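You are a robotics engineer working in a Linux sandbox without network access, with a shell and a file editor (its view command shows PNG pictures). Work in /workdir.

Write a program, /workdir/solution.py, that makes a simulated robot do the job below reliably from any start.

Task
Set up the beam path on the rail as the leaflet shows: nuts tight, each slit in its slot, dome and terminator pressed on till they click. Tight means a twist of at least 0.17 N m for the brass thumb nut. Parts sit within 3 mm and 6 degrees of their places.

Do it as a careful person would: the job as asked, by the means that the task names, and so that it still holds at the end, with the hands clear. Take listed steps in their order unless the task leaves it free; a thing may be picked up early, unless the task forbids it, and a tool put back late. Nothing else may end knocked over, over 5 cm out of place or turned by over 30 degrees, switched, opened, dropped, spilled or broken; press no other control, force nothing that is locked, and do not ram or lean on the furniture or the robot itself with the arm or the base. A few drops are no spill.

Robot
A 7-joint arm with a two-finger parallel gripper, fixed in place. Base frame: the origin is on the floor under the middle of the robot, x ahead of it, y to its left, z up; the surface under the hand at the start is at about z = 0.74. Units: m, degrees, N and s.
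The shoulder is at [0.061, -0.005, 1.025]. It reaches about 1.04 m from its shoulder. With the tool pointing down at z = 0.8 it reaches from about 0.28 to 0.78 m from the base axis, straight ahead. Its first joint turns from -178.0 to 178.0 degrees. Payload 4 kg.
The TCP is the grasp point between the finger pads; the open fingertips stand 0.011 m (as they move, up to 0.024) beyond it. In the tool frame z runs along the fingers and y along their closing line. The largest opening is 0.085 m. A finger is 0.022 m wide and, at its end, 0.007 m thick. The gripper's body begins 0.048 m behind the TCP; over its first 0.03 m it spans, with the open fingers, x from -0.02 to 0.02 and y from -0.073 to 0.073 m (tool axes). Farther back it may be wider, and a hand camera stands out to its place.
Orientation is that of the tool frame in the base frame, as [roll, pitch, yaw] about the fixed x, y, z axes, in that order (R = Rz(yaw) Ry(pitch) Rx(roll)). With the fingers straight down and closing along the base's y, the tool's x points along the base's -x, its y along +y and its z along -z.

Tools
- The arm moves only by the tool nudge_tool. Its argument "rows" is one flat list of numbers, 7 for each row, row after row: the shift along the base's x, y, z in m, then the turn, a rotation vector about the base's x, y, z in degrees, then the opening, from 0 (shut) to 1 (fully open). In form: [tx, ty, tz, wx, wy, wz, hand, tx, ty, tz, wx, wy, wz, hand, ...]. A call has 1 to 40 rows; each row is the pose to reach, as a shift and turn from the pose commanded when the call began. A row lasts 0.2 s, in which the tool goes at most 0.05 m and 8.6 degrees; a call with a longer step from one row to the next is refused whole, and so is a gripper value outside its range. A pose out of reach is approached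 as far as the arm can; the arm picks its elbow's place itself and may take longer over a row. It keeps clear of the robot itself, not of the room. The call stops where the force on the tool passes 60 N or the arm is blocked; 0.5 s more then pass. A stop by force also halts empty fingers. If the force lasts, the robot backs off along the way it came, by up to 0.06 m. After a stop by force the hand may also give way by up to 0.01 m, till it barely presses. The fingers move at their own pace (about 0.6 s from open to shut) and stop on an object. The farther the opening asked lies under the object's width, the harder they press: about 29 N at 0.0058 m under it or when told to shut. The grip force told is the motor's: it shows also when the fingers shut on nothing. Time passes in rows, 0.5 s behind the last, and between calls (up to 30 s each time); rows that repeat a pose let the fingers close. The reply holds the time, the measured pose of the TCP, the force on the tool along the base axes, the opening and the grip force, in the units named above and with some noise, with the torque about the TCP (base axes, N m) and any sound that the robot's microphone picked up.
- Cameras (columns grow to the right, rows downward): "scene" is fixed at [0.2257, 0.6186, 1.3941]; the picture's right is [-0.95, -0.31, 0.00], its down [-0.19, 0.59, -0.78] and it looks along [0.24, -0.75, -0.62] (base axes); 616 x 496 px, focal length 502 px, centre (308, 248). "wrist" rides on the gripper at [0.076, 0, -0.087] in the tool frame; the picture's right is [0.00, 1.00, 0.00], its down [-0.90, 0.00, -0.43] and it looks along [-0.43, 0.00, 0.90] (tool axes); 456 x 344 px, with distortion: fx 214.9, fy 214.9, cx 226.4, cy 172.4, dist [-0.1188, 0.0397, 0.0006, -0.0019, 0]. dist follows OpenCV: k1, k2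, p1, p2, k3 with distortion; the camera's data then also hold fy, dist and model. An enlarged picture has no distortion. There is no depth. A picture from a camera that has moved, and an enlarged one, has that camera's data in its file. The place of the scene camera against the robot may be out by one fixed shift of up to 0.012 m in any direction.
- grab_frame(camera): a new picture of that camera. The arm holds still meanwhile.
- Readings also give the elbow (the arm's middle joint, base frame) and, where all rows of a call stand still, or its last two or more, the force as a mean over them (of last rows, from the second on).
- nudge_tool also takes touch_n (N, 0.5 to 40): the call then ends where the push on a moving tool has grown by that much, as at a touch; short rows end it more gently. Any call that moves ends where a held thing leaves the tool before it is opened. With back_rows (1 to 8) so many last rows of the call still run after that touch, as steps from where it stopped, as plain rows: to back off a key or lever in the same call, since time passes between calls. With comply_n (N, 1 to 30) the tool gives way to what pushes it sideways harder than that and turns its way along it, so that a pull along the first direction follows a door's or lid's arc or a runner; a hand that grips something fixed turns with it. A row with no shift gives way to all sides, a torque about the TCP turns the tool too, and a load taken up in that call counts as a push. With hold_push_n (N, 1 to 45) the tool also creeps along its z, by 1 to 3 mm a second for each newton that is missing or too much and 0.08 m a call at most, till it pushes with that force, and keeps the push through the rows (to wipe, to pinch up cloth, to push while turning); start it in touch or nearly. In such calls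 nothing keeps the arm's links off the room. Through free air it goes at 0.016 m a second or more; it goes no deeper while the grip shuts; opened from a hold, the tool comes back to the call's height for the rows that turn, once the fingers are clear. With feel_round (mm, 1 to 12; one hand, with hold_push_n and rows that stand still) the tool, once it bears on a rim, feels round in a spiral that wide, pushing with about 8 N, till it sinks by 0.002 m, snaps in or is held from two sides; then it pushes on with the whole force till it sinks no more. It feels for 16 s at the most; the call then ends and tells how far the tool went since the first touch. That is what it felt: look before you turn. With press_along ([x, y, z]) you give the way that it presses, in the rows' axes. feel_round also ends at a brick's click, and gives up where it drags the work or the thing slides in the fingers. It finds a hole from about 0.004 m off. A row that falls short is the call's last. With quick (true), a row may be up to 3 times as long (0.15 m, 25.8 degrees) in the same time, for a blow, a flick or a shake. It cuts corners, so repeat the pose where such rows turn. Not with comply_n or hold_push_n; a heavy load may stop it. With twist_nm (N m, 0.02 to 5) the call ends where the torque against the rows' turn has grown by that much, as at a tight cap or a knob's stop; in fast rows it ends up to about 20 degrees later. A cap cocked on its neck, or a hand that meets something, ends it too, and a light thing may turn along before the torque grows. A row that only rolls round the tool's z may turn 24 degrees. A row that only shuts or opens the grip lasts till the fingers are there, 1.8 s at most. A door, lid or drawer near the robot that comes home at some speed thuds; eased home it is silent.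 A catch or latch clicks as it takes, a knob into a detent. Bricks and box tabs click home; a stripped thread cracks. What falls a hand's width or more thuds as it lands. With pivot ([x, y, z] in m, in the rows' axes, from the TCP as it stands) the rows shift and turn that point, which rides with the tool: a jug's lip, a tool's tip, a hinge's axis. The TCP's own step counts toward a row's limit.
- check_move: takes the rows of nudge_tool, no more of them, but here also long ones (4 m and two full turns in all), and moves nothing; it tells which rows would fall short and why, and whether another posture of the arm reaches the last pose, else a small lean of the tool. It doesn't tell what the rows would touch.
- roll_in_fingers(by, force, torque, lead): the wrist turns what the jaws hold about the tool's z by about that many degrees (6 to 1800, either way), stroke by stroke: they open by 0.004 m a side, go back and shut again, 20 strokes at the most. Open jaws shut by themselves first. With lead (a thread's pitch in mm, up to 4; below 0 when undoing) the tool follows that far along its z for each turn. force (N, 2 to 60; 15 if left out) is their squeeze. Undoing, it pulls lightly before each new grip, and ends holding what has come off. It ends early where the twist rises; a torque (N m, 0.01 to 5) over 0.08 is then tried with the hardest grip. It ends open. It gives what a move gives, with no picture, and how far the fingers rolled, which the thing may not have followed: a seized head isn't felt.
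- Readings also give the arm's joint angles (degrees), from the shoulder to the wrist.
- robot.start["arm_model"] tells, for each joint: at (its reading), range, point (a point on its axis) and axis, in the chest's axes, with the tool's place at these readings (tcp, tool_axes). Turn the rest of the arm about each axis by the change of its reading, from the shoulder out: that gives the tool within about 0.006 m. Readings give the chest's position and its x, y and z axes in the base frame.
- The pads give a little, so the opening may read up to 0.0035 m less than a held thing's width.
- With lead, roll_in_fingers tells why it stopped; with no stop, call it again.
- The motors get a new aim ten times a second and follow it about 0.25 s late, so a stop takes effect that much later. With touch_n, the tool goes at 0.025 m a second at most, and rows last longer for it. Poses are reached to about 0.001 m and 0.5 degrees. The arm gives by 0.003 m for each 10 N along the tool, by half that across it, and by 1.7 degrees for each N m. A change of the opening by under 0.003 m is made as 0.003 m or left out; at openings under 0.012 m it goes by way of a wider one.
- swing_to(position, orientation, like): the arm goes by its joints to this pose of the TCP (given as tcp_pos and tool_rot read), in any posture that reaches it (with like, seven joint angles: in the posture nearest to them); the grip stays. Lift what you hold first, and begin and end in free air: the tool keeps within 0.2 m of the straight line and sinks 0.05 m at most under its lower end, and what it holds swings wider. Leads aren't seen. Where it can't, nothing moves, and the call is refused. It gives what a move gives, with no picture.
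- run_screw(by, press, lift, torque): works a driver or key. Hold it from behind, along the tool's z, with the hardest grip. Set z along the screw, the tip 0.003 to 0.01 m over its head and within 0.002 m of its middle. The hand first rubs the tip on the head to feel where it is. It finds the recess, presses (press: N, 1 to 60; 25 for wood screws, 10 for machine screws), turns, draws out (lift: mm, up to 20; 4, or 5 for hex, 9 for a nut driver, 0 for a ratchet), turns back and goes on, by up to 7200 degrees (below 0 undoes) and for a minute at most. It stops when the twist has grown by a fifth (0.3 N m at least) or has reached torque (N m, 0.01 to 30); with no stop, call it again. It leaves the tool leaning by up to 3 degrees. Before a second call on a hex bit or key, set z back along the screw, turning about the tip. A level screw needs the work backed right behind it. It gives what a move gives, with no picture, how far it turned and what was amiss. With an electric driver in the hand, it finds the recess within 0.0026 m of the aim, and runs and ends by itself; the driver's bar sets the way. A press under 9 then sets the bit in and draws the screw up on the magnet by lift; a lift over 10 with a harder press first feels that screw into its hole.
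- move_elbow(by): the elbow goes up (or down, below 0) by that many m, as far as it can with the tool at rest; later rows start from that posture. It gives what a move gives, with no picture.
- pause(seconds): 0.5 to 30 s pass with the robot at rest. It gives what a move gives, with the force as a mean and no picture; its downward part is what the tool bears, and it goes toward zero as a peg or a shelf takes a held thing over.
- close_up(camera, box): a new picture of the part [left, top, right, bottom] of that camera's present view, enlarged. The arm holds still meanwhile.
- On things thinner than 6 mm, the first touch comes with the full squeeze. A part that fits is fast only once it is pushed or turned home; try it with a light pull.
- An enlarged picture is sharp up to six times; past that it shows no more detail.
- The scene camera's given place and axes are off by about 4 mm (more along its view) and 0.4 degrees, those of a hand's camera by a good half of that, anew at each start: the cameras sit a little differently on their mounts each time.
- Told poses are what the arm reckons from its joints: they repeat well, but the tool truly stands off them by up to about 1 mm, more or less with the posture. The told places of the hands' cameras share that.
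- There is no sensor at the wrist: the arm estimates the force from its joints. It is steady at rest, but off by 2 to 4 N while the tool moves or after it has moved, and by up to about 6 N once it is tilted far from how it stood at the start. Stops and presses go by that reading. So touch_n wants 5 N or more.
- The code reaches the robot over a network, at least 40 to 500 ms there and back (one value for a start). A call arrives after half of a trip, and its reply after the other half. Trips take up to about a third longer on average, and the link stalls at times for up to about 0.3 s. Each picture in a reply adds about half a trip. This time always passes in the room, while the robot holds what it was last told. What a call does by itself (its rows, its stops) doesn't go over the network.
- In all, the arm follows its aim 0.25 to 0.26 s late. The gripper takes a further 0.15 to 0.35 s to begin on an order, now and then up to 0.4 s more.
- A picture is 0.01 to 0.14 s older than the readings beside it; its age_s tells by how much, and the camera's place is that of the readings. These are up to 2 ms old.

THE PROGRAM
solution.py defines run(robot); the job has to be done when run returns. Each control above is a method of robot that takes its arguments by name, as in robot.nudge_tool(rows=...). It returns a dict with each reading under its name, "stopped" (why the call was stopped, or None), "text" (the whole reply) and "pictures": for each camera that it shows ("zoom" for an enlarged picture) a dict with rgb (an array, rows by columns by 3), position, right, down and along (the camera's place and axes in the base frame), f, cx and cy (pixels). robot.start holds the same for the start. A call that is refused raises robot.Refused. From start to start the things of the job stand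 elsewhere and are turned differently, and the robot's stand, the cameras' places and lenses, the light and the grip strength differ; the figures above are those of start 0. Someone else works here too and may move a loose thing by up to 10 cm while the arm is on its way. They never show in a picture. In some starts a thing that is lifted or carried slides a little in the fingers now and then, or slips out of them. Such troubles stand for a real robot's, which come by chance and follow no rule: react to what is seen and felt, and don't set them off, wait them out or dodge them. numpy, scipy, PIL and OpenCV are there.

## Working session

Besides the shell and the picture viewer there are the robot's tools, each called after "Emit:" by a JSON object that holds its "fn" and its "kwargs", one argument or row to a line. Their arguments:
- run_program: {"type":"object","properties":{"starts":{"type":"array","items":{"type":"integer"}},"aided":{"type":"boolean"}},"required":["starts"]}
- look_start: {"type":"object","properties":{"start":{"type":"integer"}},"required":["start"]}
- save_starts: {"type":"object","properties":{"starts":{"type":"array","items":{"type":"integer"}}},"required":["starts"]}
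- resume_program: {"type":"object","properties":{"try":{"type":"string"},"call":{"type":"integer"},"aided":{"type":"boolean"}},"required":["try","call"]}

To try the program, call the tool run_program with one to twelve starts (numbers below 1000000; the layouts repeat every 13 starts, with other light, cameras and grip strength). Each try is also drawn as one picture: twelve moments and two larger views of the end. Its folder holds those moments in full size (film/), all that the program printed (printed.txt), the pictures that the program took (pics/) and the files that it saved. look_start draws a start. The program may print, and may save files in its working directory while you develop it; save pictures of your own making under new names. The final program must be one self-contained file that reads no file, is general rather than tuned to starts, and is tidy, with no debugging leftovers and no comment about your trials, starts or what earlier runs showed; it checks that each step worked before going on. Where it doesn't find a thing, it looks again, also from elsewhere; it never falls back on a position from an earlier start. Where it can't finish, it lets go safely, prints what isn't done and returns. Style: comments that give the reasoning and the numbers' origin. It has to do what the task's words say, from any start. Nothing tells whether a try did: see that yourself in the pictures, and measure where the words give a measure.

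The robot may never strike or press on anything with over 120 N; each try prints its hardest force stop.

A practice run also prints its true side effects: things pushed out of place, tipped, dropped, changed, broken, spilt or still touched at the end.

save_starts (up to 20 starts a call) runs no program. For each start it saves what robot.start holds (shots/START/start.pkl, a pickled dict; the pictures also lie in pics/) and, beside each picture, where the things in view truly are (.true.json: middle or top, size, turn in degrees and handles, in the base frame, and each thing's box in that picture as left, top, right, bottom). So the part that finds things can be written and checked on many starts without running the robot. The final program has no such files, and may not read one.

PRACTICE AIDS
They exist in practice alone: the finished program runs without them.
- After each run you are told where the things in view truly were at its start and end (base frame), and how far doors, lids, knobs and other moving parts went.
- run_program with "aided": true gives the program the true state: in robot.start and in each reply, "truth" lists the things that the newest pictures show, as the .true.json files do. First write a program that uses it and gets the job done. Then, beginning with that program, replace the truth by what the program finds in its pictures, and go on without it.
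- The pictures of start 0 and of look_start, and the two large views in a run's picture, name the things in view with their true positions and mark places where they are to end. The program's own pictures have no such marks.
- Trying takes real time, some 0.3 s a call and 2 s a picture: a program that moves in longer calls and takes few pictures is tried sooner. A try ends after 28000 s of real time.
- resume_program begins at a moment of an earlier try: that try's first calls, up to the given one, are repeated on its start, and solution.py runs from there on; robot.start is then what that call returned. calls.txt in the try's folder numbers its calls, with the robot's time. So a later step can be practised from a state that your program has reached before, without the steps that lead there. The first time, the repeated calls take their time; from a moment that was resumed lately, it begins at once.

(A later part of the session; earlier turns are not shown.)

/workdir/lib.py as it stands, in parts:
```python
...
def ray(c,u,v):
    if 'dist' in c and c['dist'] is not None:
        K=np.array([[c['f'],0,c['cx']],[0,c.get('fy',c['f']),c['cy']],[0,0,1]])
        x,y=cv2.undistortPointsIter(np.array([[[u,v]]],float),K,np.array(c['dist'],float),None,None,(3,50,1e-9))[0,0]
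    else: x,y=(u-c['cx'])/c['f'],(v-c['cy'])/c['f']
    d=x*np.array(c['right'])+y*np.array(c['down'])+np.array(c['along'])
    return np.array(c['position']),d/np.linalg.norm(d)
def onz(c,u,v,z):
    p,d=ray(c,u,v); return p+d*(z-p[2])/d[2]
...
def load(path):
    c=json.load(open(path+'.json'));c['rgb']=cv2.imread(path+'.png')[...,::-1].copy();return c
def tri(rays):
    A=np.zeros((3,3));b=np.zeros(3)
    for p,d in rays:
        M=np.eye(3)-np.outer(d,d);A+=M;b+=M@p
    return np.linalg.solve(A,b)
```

View /workdir/pics/m0.png

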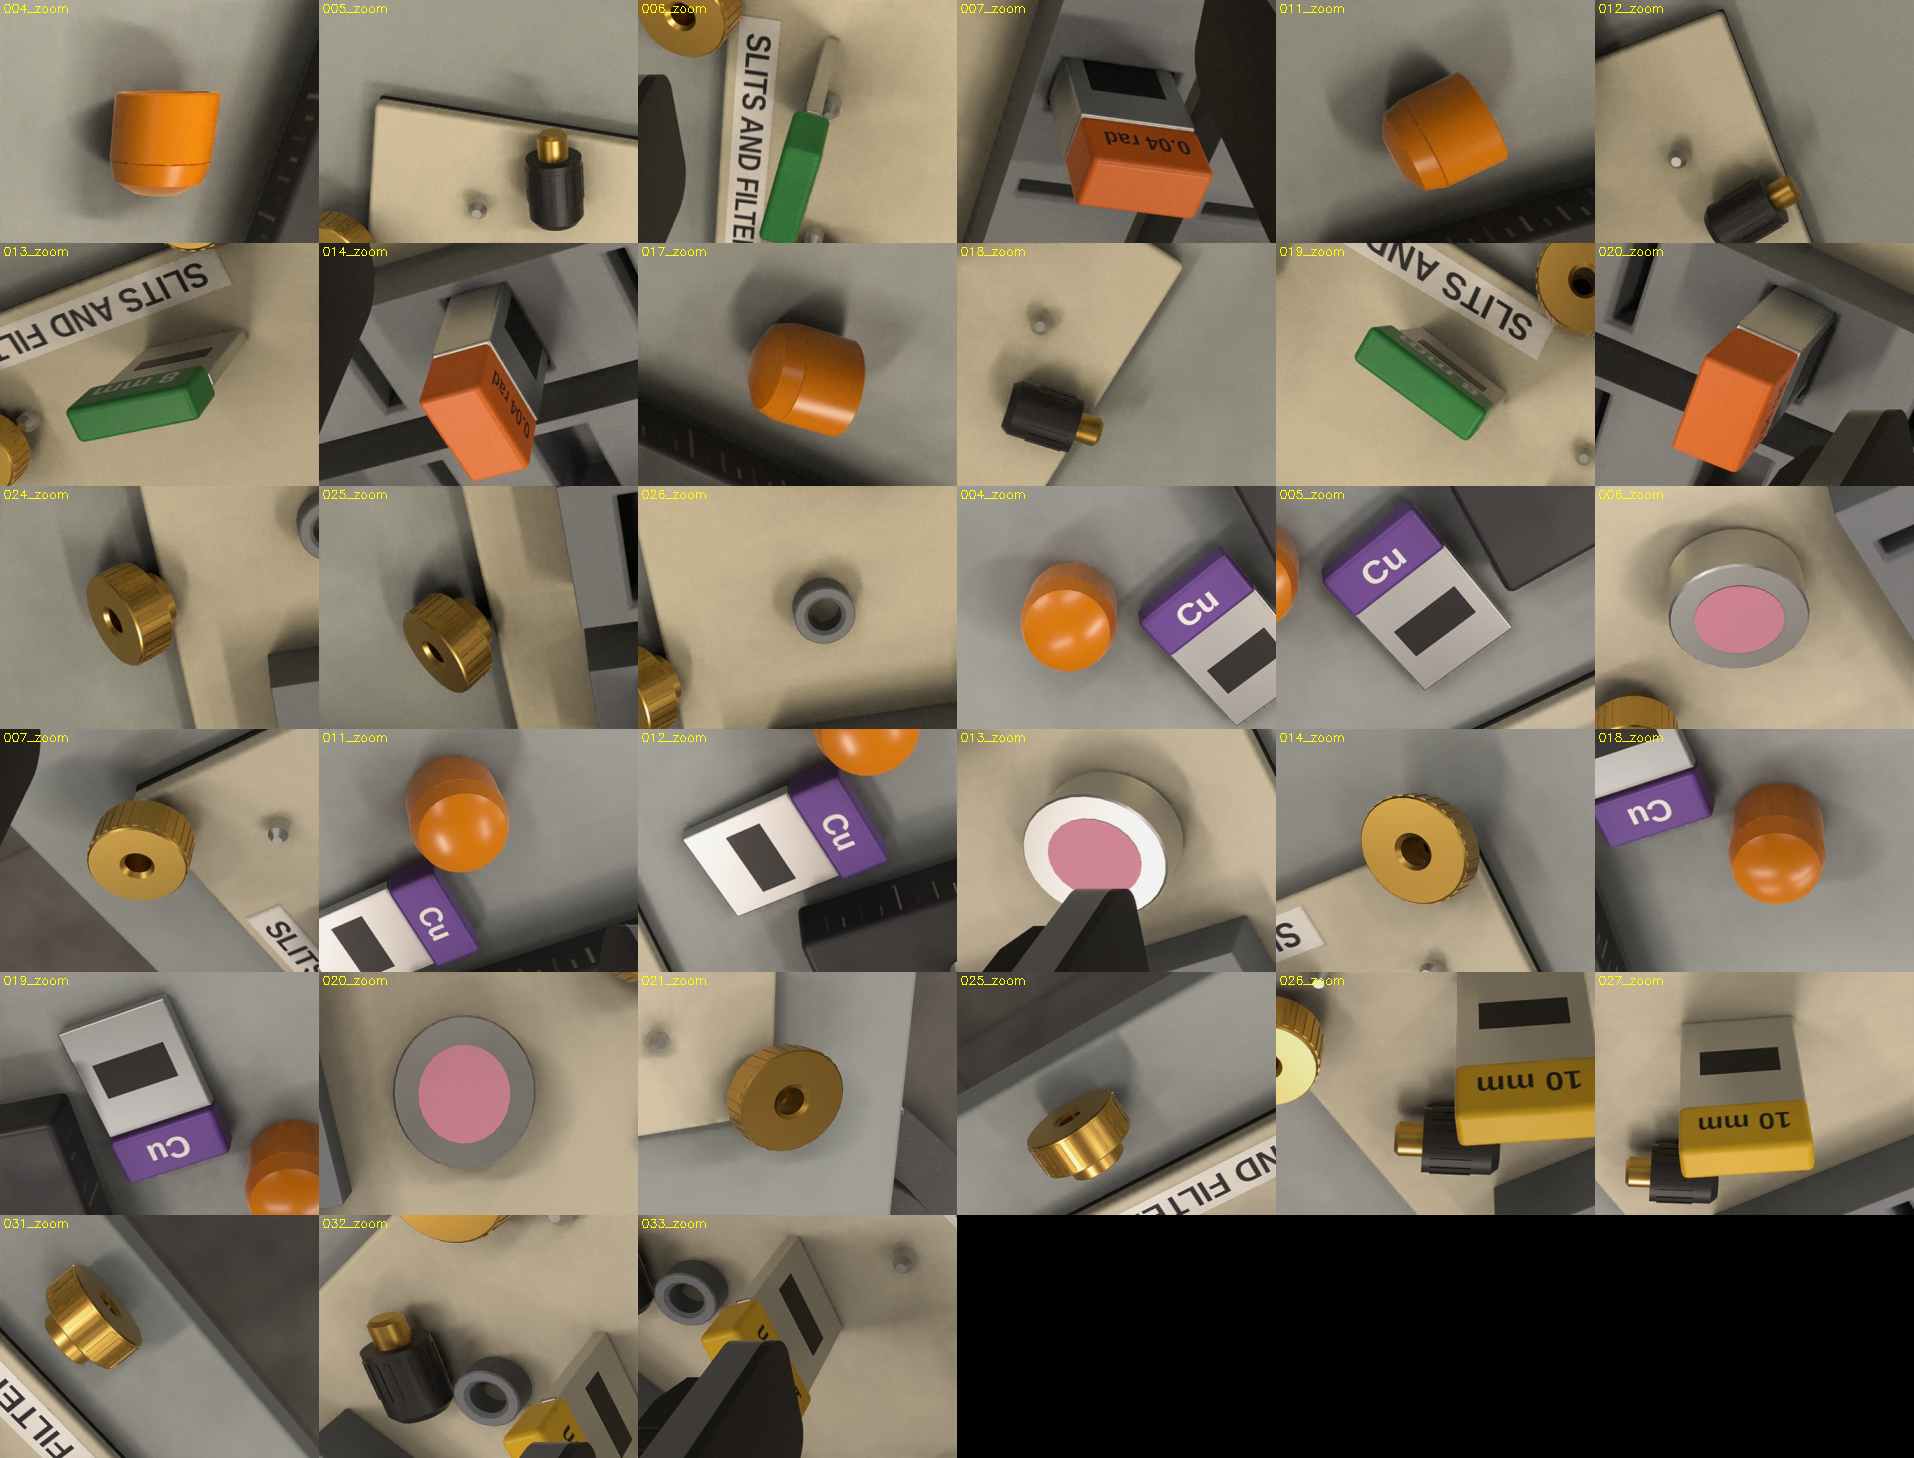

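View /workdir/pics/m1.png

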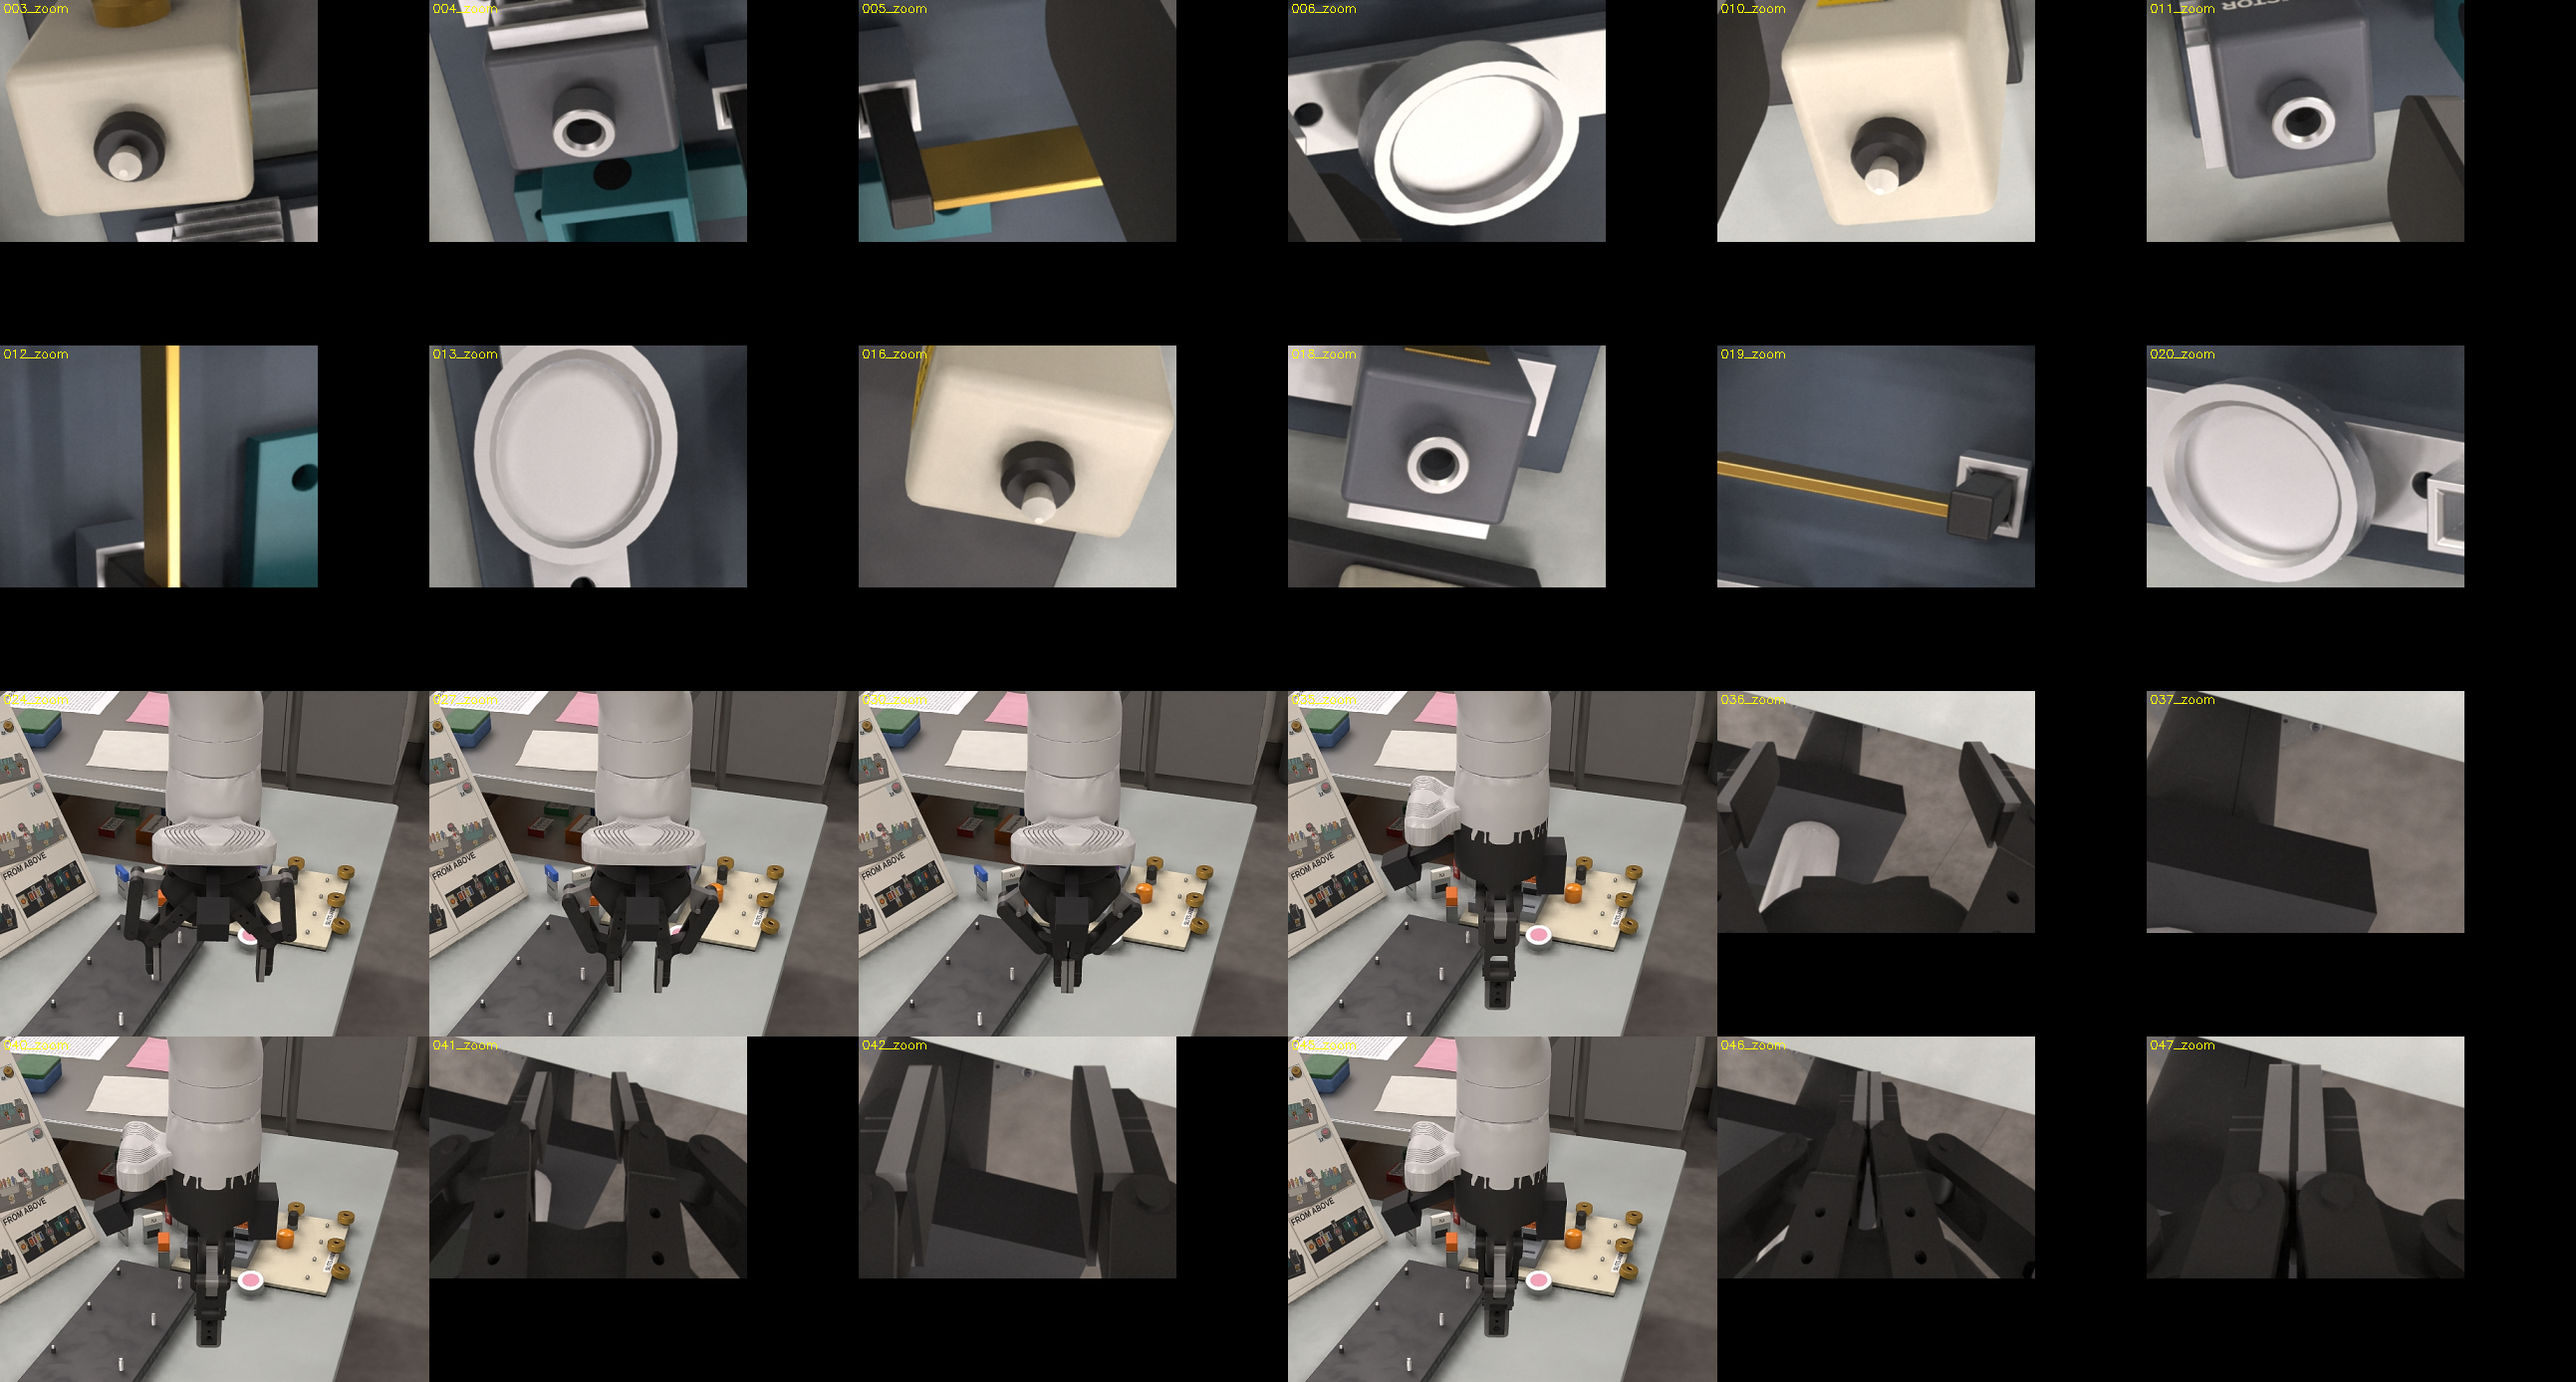

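```bash
cd /workdir; python - <<'E'
from lib import *
np.set_printoptions(precision=1,suppress=True)
def P(n,u,v,z,o,sc=0.85,run='004_start0',cw=388,ch=295):
    c=load(f'runs/{run}/pics/{n:03d}_zoom');p=(onz(c,(u%cw)/sc,(v%ch)/sc,z)-[*o,0])*1000
    return np.array([-p[1],p[0]])
def T(a,b,o,sc=0.85,run='004_start0',cw=388,ch=295):
    rs=[ray(load(f'runs/{run}/pics/{n:03d}_zoom'),(u%cw)/sc,(v%ch)/sc) for n,u,v in (a,b)]
    p=(tri(rs)-[*o,0.748])*1000;return np.array([-p[1],p[0],p[2]])
o=(0.43,0.26)
print('silver top',[P(3,*q,0.796,o) for q in ((70,135),(319,135),(297,238),(70,239),(83,146),(104,146),(103,228),(143,146),(165,146),(203,146),(226,146),(252,146),(308,146))])
print('holes',T((3,185,22),(11,293,401),o),T((11,94,427),(26,283,1010),o),'corners',T((11,322,375),(26,63,1021),o),T((11,73,408),(26,301,981),o))
o=(0.439,0.157)
print('stage holes',T((4,570,10),(12,699,425),o),T((12,477,462),(27,671,1009),o),'sock',T((12,437,487),(19,560,632),o),'dish',T((12,563,468),(19,575,742),o),[P(12,*q,0.768,o) for q in ((412,472),(457,465),(462,504),(417,512))],[P(12,*q,0.756,o) for q in ((733,390),(727,450),(408,443))])
o=(0.58,0.156)
print('det bnc',T((6,1355,233),(21,1346,723),o),'holes',T((6,1366,27),(21,1339,825),o),[P(21,*q,0.808,o) for q in ((1283,665),(1390,650),(1395,772),(1300,785),(1407,655),(1412,760))])
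o=(0.523,0.208)
print('screen top',T((15,1616,527),(30,1862,1086),o),'tip',T((15,1885,484),(30,1592,1116),o),T((15,1881,441),(30,1597,1073),o),'sock',T((15,1587,418),(30,1888,1026),o))
k=dict(sc=1,cw=456,ch=347)
o=(0.577,-0.126);R=Rot.from_euler('z',4,degrees=True).as_matrix()
for a,b in (((35,1020,103),(46,1235,616)),((35,1064,316),(46,1226,433)),((36,1481,149),(47,1693,625)),((36,1513,291),(47,1683,374)),((35,1245,77),(46,1040,617)),((36,1710,265),(47,1443,408)),((45,635,672),(51,757,1002))):
    print(R@T(a,b,o,**k))
print([R[:2,:2]@P(36,*q,0.755,o,**k) for q in ((1482,312),(1737,293))],[R[:2,:2]@P(45,*q,0.755,o,**k) for q in ((537,497),(828,477),(553,425),(705,422))],[R[:2,:2]@P(45,*q,0.82,o,**k) for q in ((543,592),(722,588),(716,655),(562,664))])
o=(0.477,-0.47)
print('tray',[P(56,*q,0.748,o,**k) for q in ((812,1100),(563,1060),(803,1270))],[P(60,*q,0.748,o,**k) for q in ((1807,1227),(1500,1148),(1614,1322))])
print('rack',[P(56,*q,0.764,o,**k) for q in ((605,1175),(783,1175),(781,1213),(610,1215),(614,1228),(780,1228),(779,1261),(618,1261))])
print('pegs',[P(56,*q,0.754,o,**k) for q in ((594,1072),(657,1072),(720,1072),(783,1072))],'term',P(56,622,1139,0.776,o,**k),'dome',P(56,687,1138,0.77,o,**k))
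E
```

```text
silver top [array([49.9, -5.2]), array([-44.3,  -5. ]), array([-44.7,  37.4]), array([50. , 37.7]), array([44.9, -1. ]), array([36.9, -1. ]), array([36.3, 32.8]), array([22., -1.]), array([13.6, -1. ]), array([-0.9, -0.9]), array([-9.7, -0.9]), array([-19.7,  -0.9]), array([-41.1,  -0.9])]
holes [  2.5 -40.3  10.6] [ 1.1 45.9 10.4] corners [ -3.9 -63.3  -8.6] [-2.7 53.5 -9.5]
stage holes [  0.5 -49.4  11.1] [-0.8 36.9 10.9] sock [-2.  54.4 28.2] dish [-1.6  6.8 28.7] [array([ 3.9, 64.8]), array([ 3.7, 46.9]), array([-13.3,  47.3]), array([-13.7,  66. ])] [array([ 10.5, -61.3]), array([-14. , -61.7]), array([11.3, 65.2])]
det bnc [-3.5 12.8 70.2] holes [ -3.7 -44.5  11.2] [array([-24.4,  35.6]), array([14.1, 33.7]), array([ 13. , -10.2]), array([-24.5,  -8.6]), array([20., 31.]), array([19.9, -6.7])]
screen top [ 0.7 26.2 53.3] tip [  0.  -34.3  51. ] [  0.2 -34.3  35. ] sock [ 9.6 35.8 20.7]
[-101.8  -40.    30.2]
[ -5.5 -39.9  30.4]
[ 90.8 -39.6  30.7]
[176.7 -39.3  31.6]
[-100.6   47.    22.9]
[176.3  47.4  26.2]
[-190.6   17.7   94.7]
[array([225.1, -64.7]), array([223.6,  60.7])] [array([-222.7,   63.2]), array([-221.8,  -61.4]), array([-177.2,   49.7]), array([-181.6,  -11.8])] [array([-182.4,   49.4]), array([-186.3,  -13.1]), array([-228.9,   -8.5]), array([-229.3,   49.2])]
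tray [array([-97. , -80.5]), array([ 100. , -114.2]), array([-98.6, 102.8])] [array([ -98. , -133.7]), array([105.8,  66.9]), array([-95.2,  83. ])]
rack [array([ 77.4, -18.6]), array([-74.2, -18.4]), array([-73.6,  21.3]), array([79.3, 23.3]), array([77.8, 37.8]), array([-73.1,  38. ]), array([-73.1,  77.1]), array([79.5, 76.8])]
pegs [array([  75.3, -106.5]), array([  26.2, -106.5]), array([ -23. , -106.5]), array([ -72.2, -106.5])] term [ 54.8 -59.1] dome [  4.3 -56.9]
```

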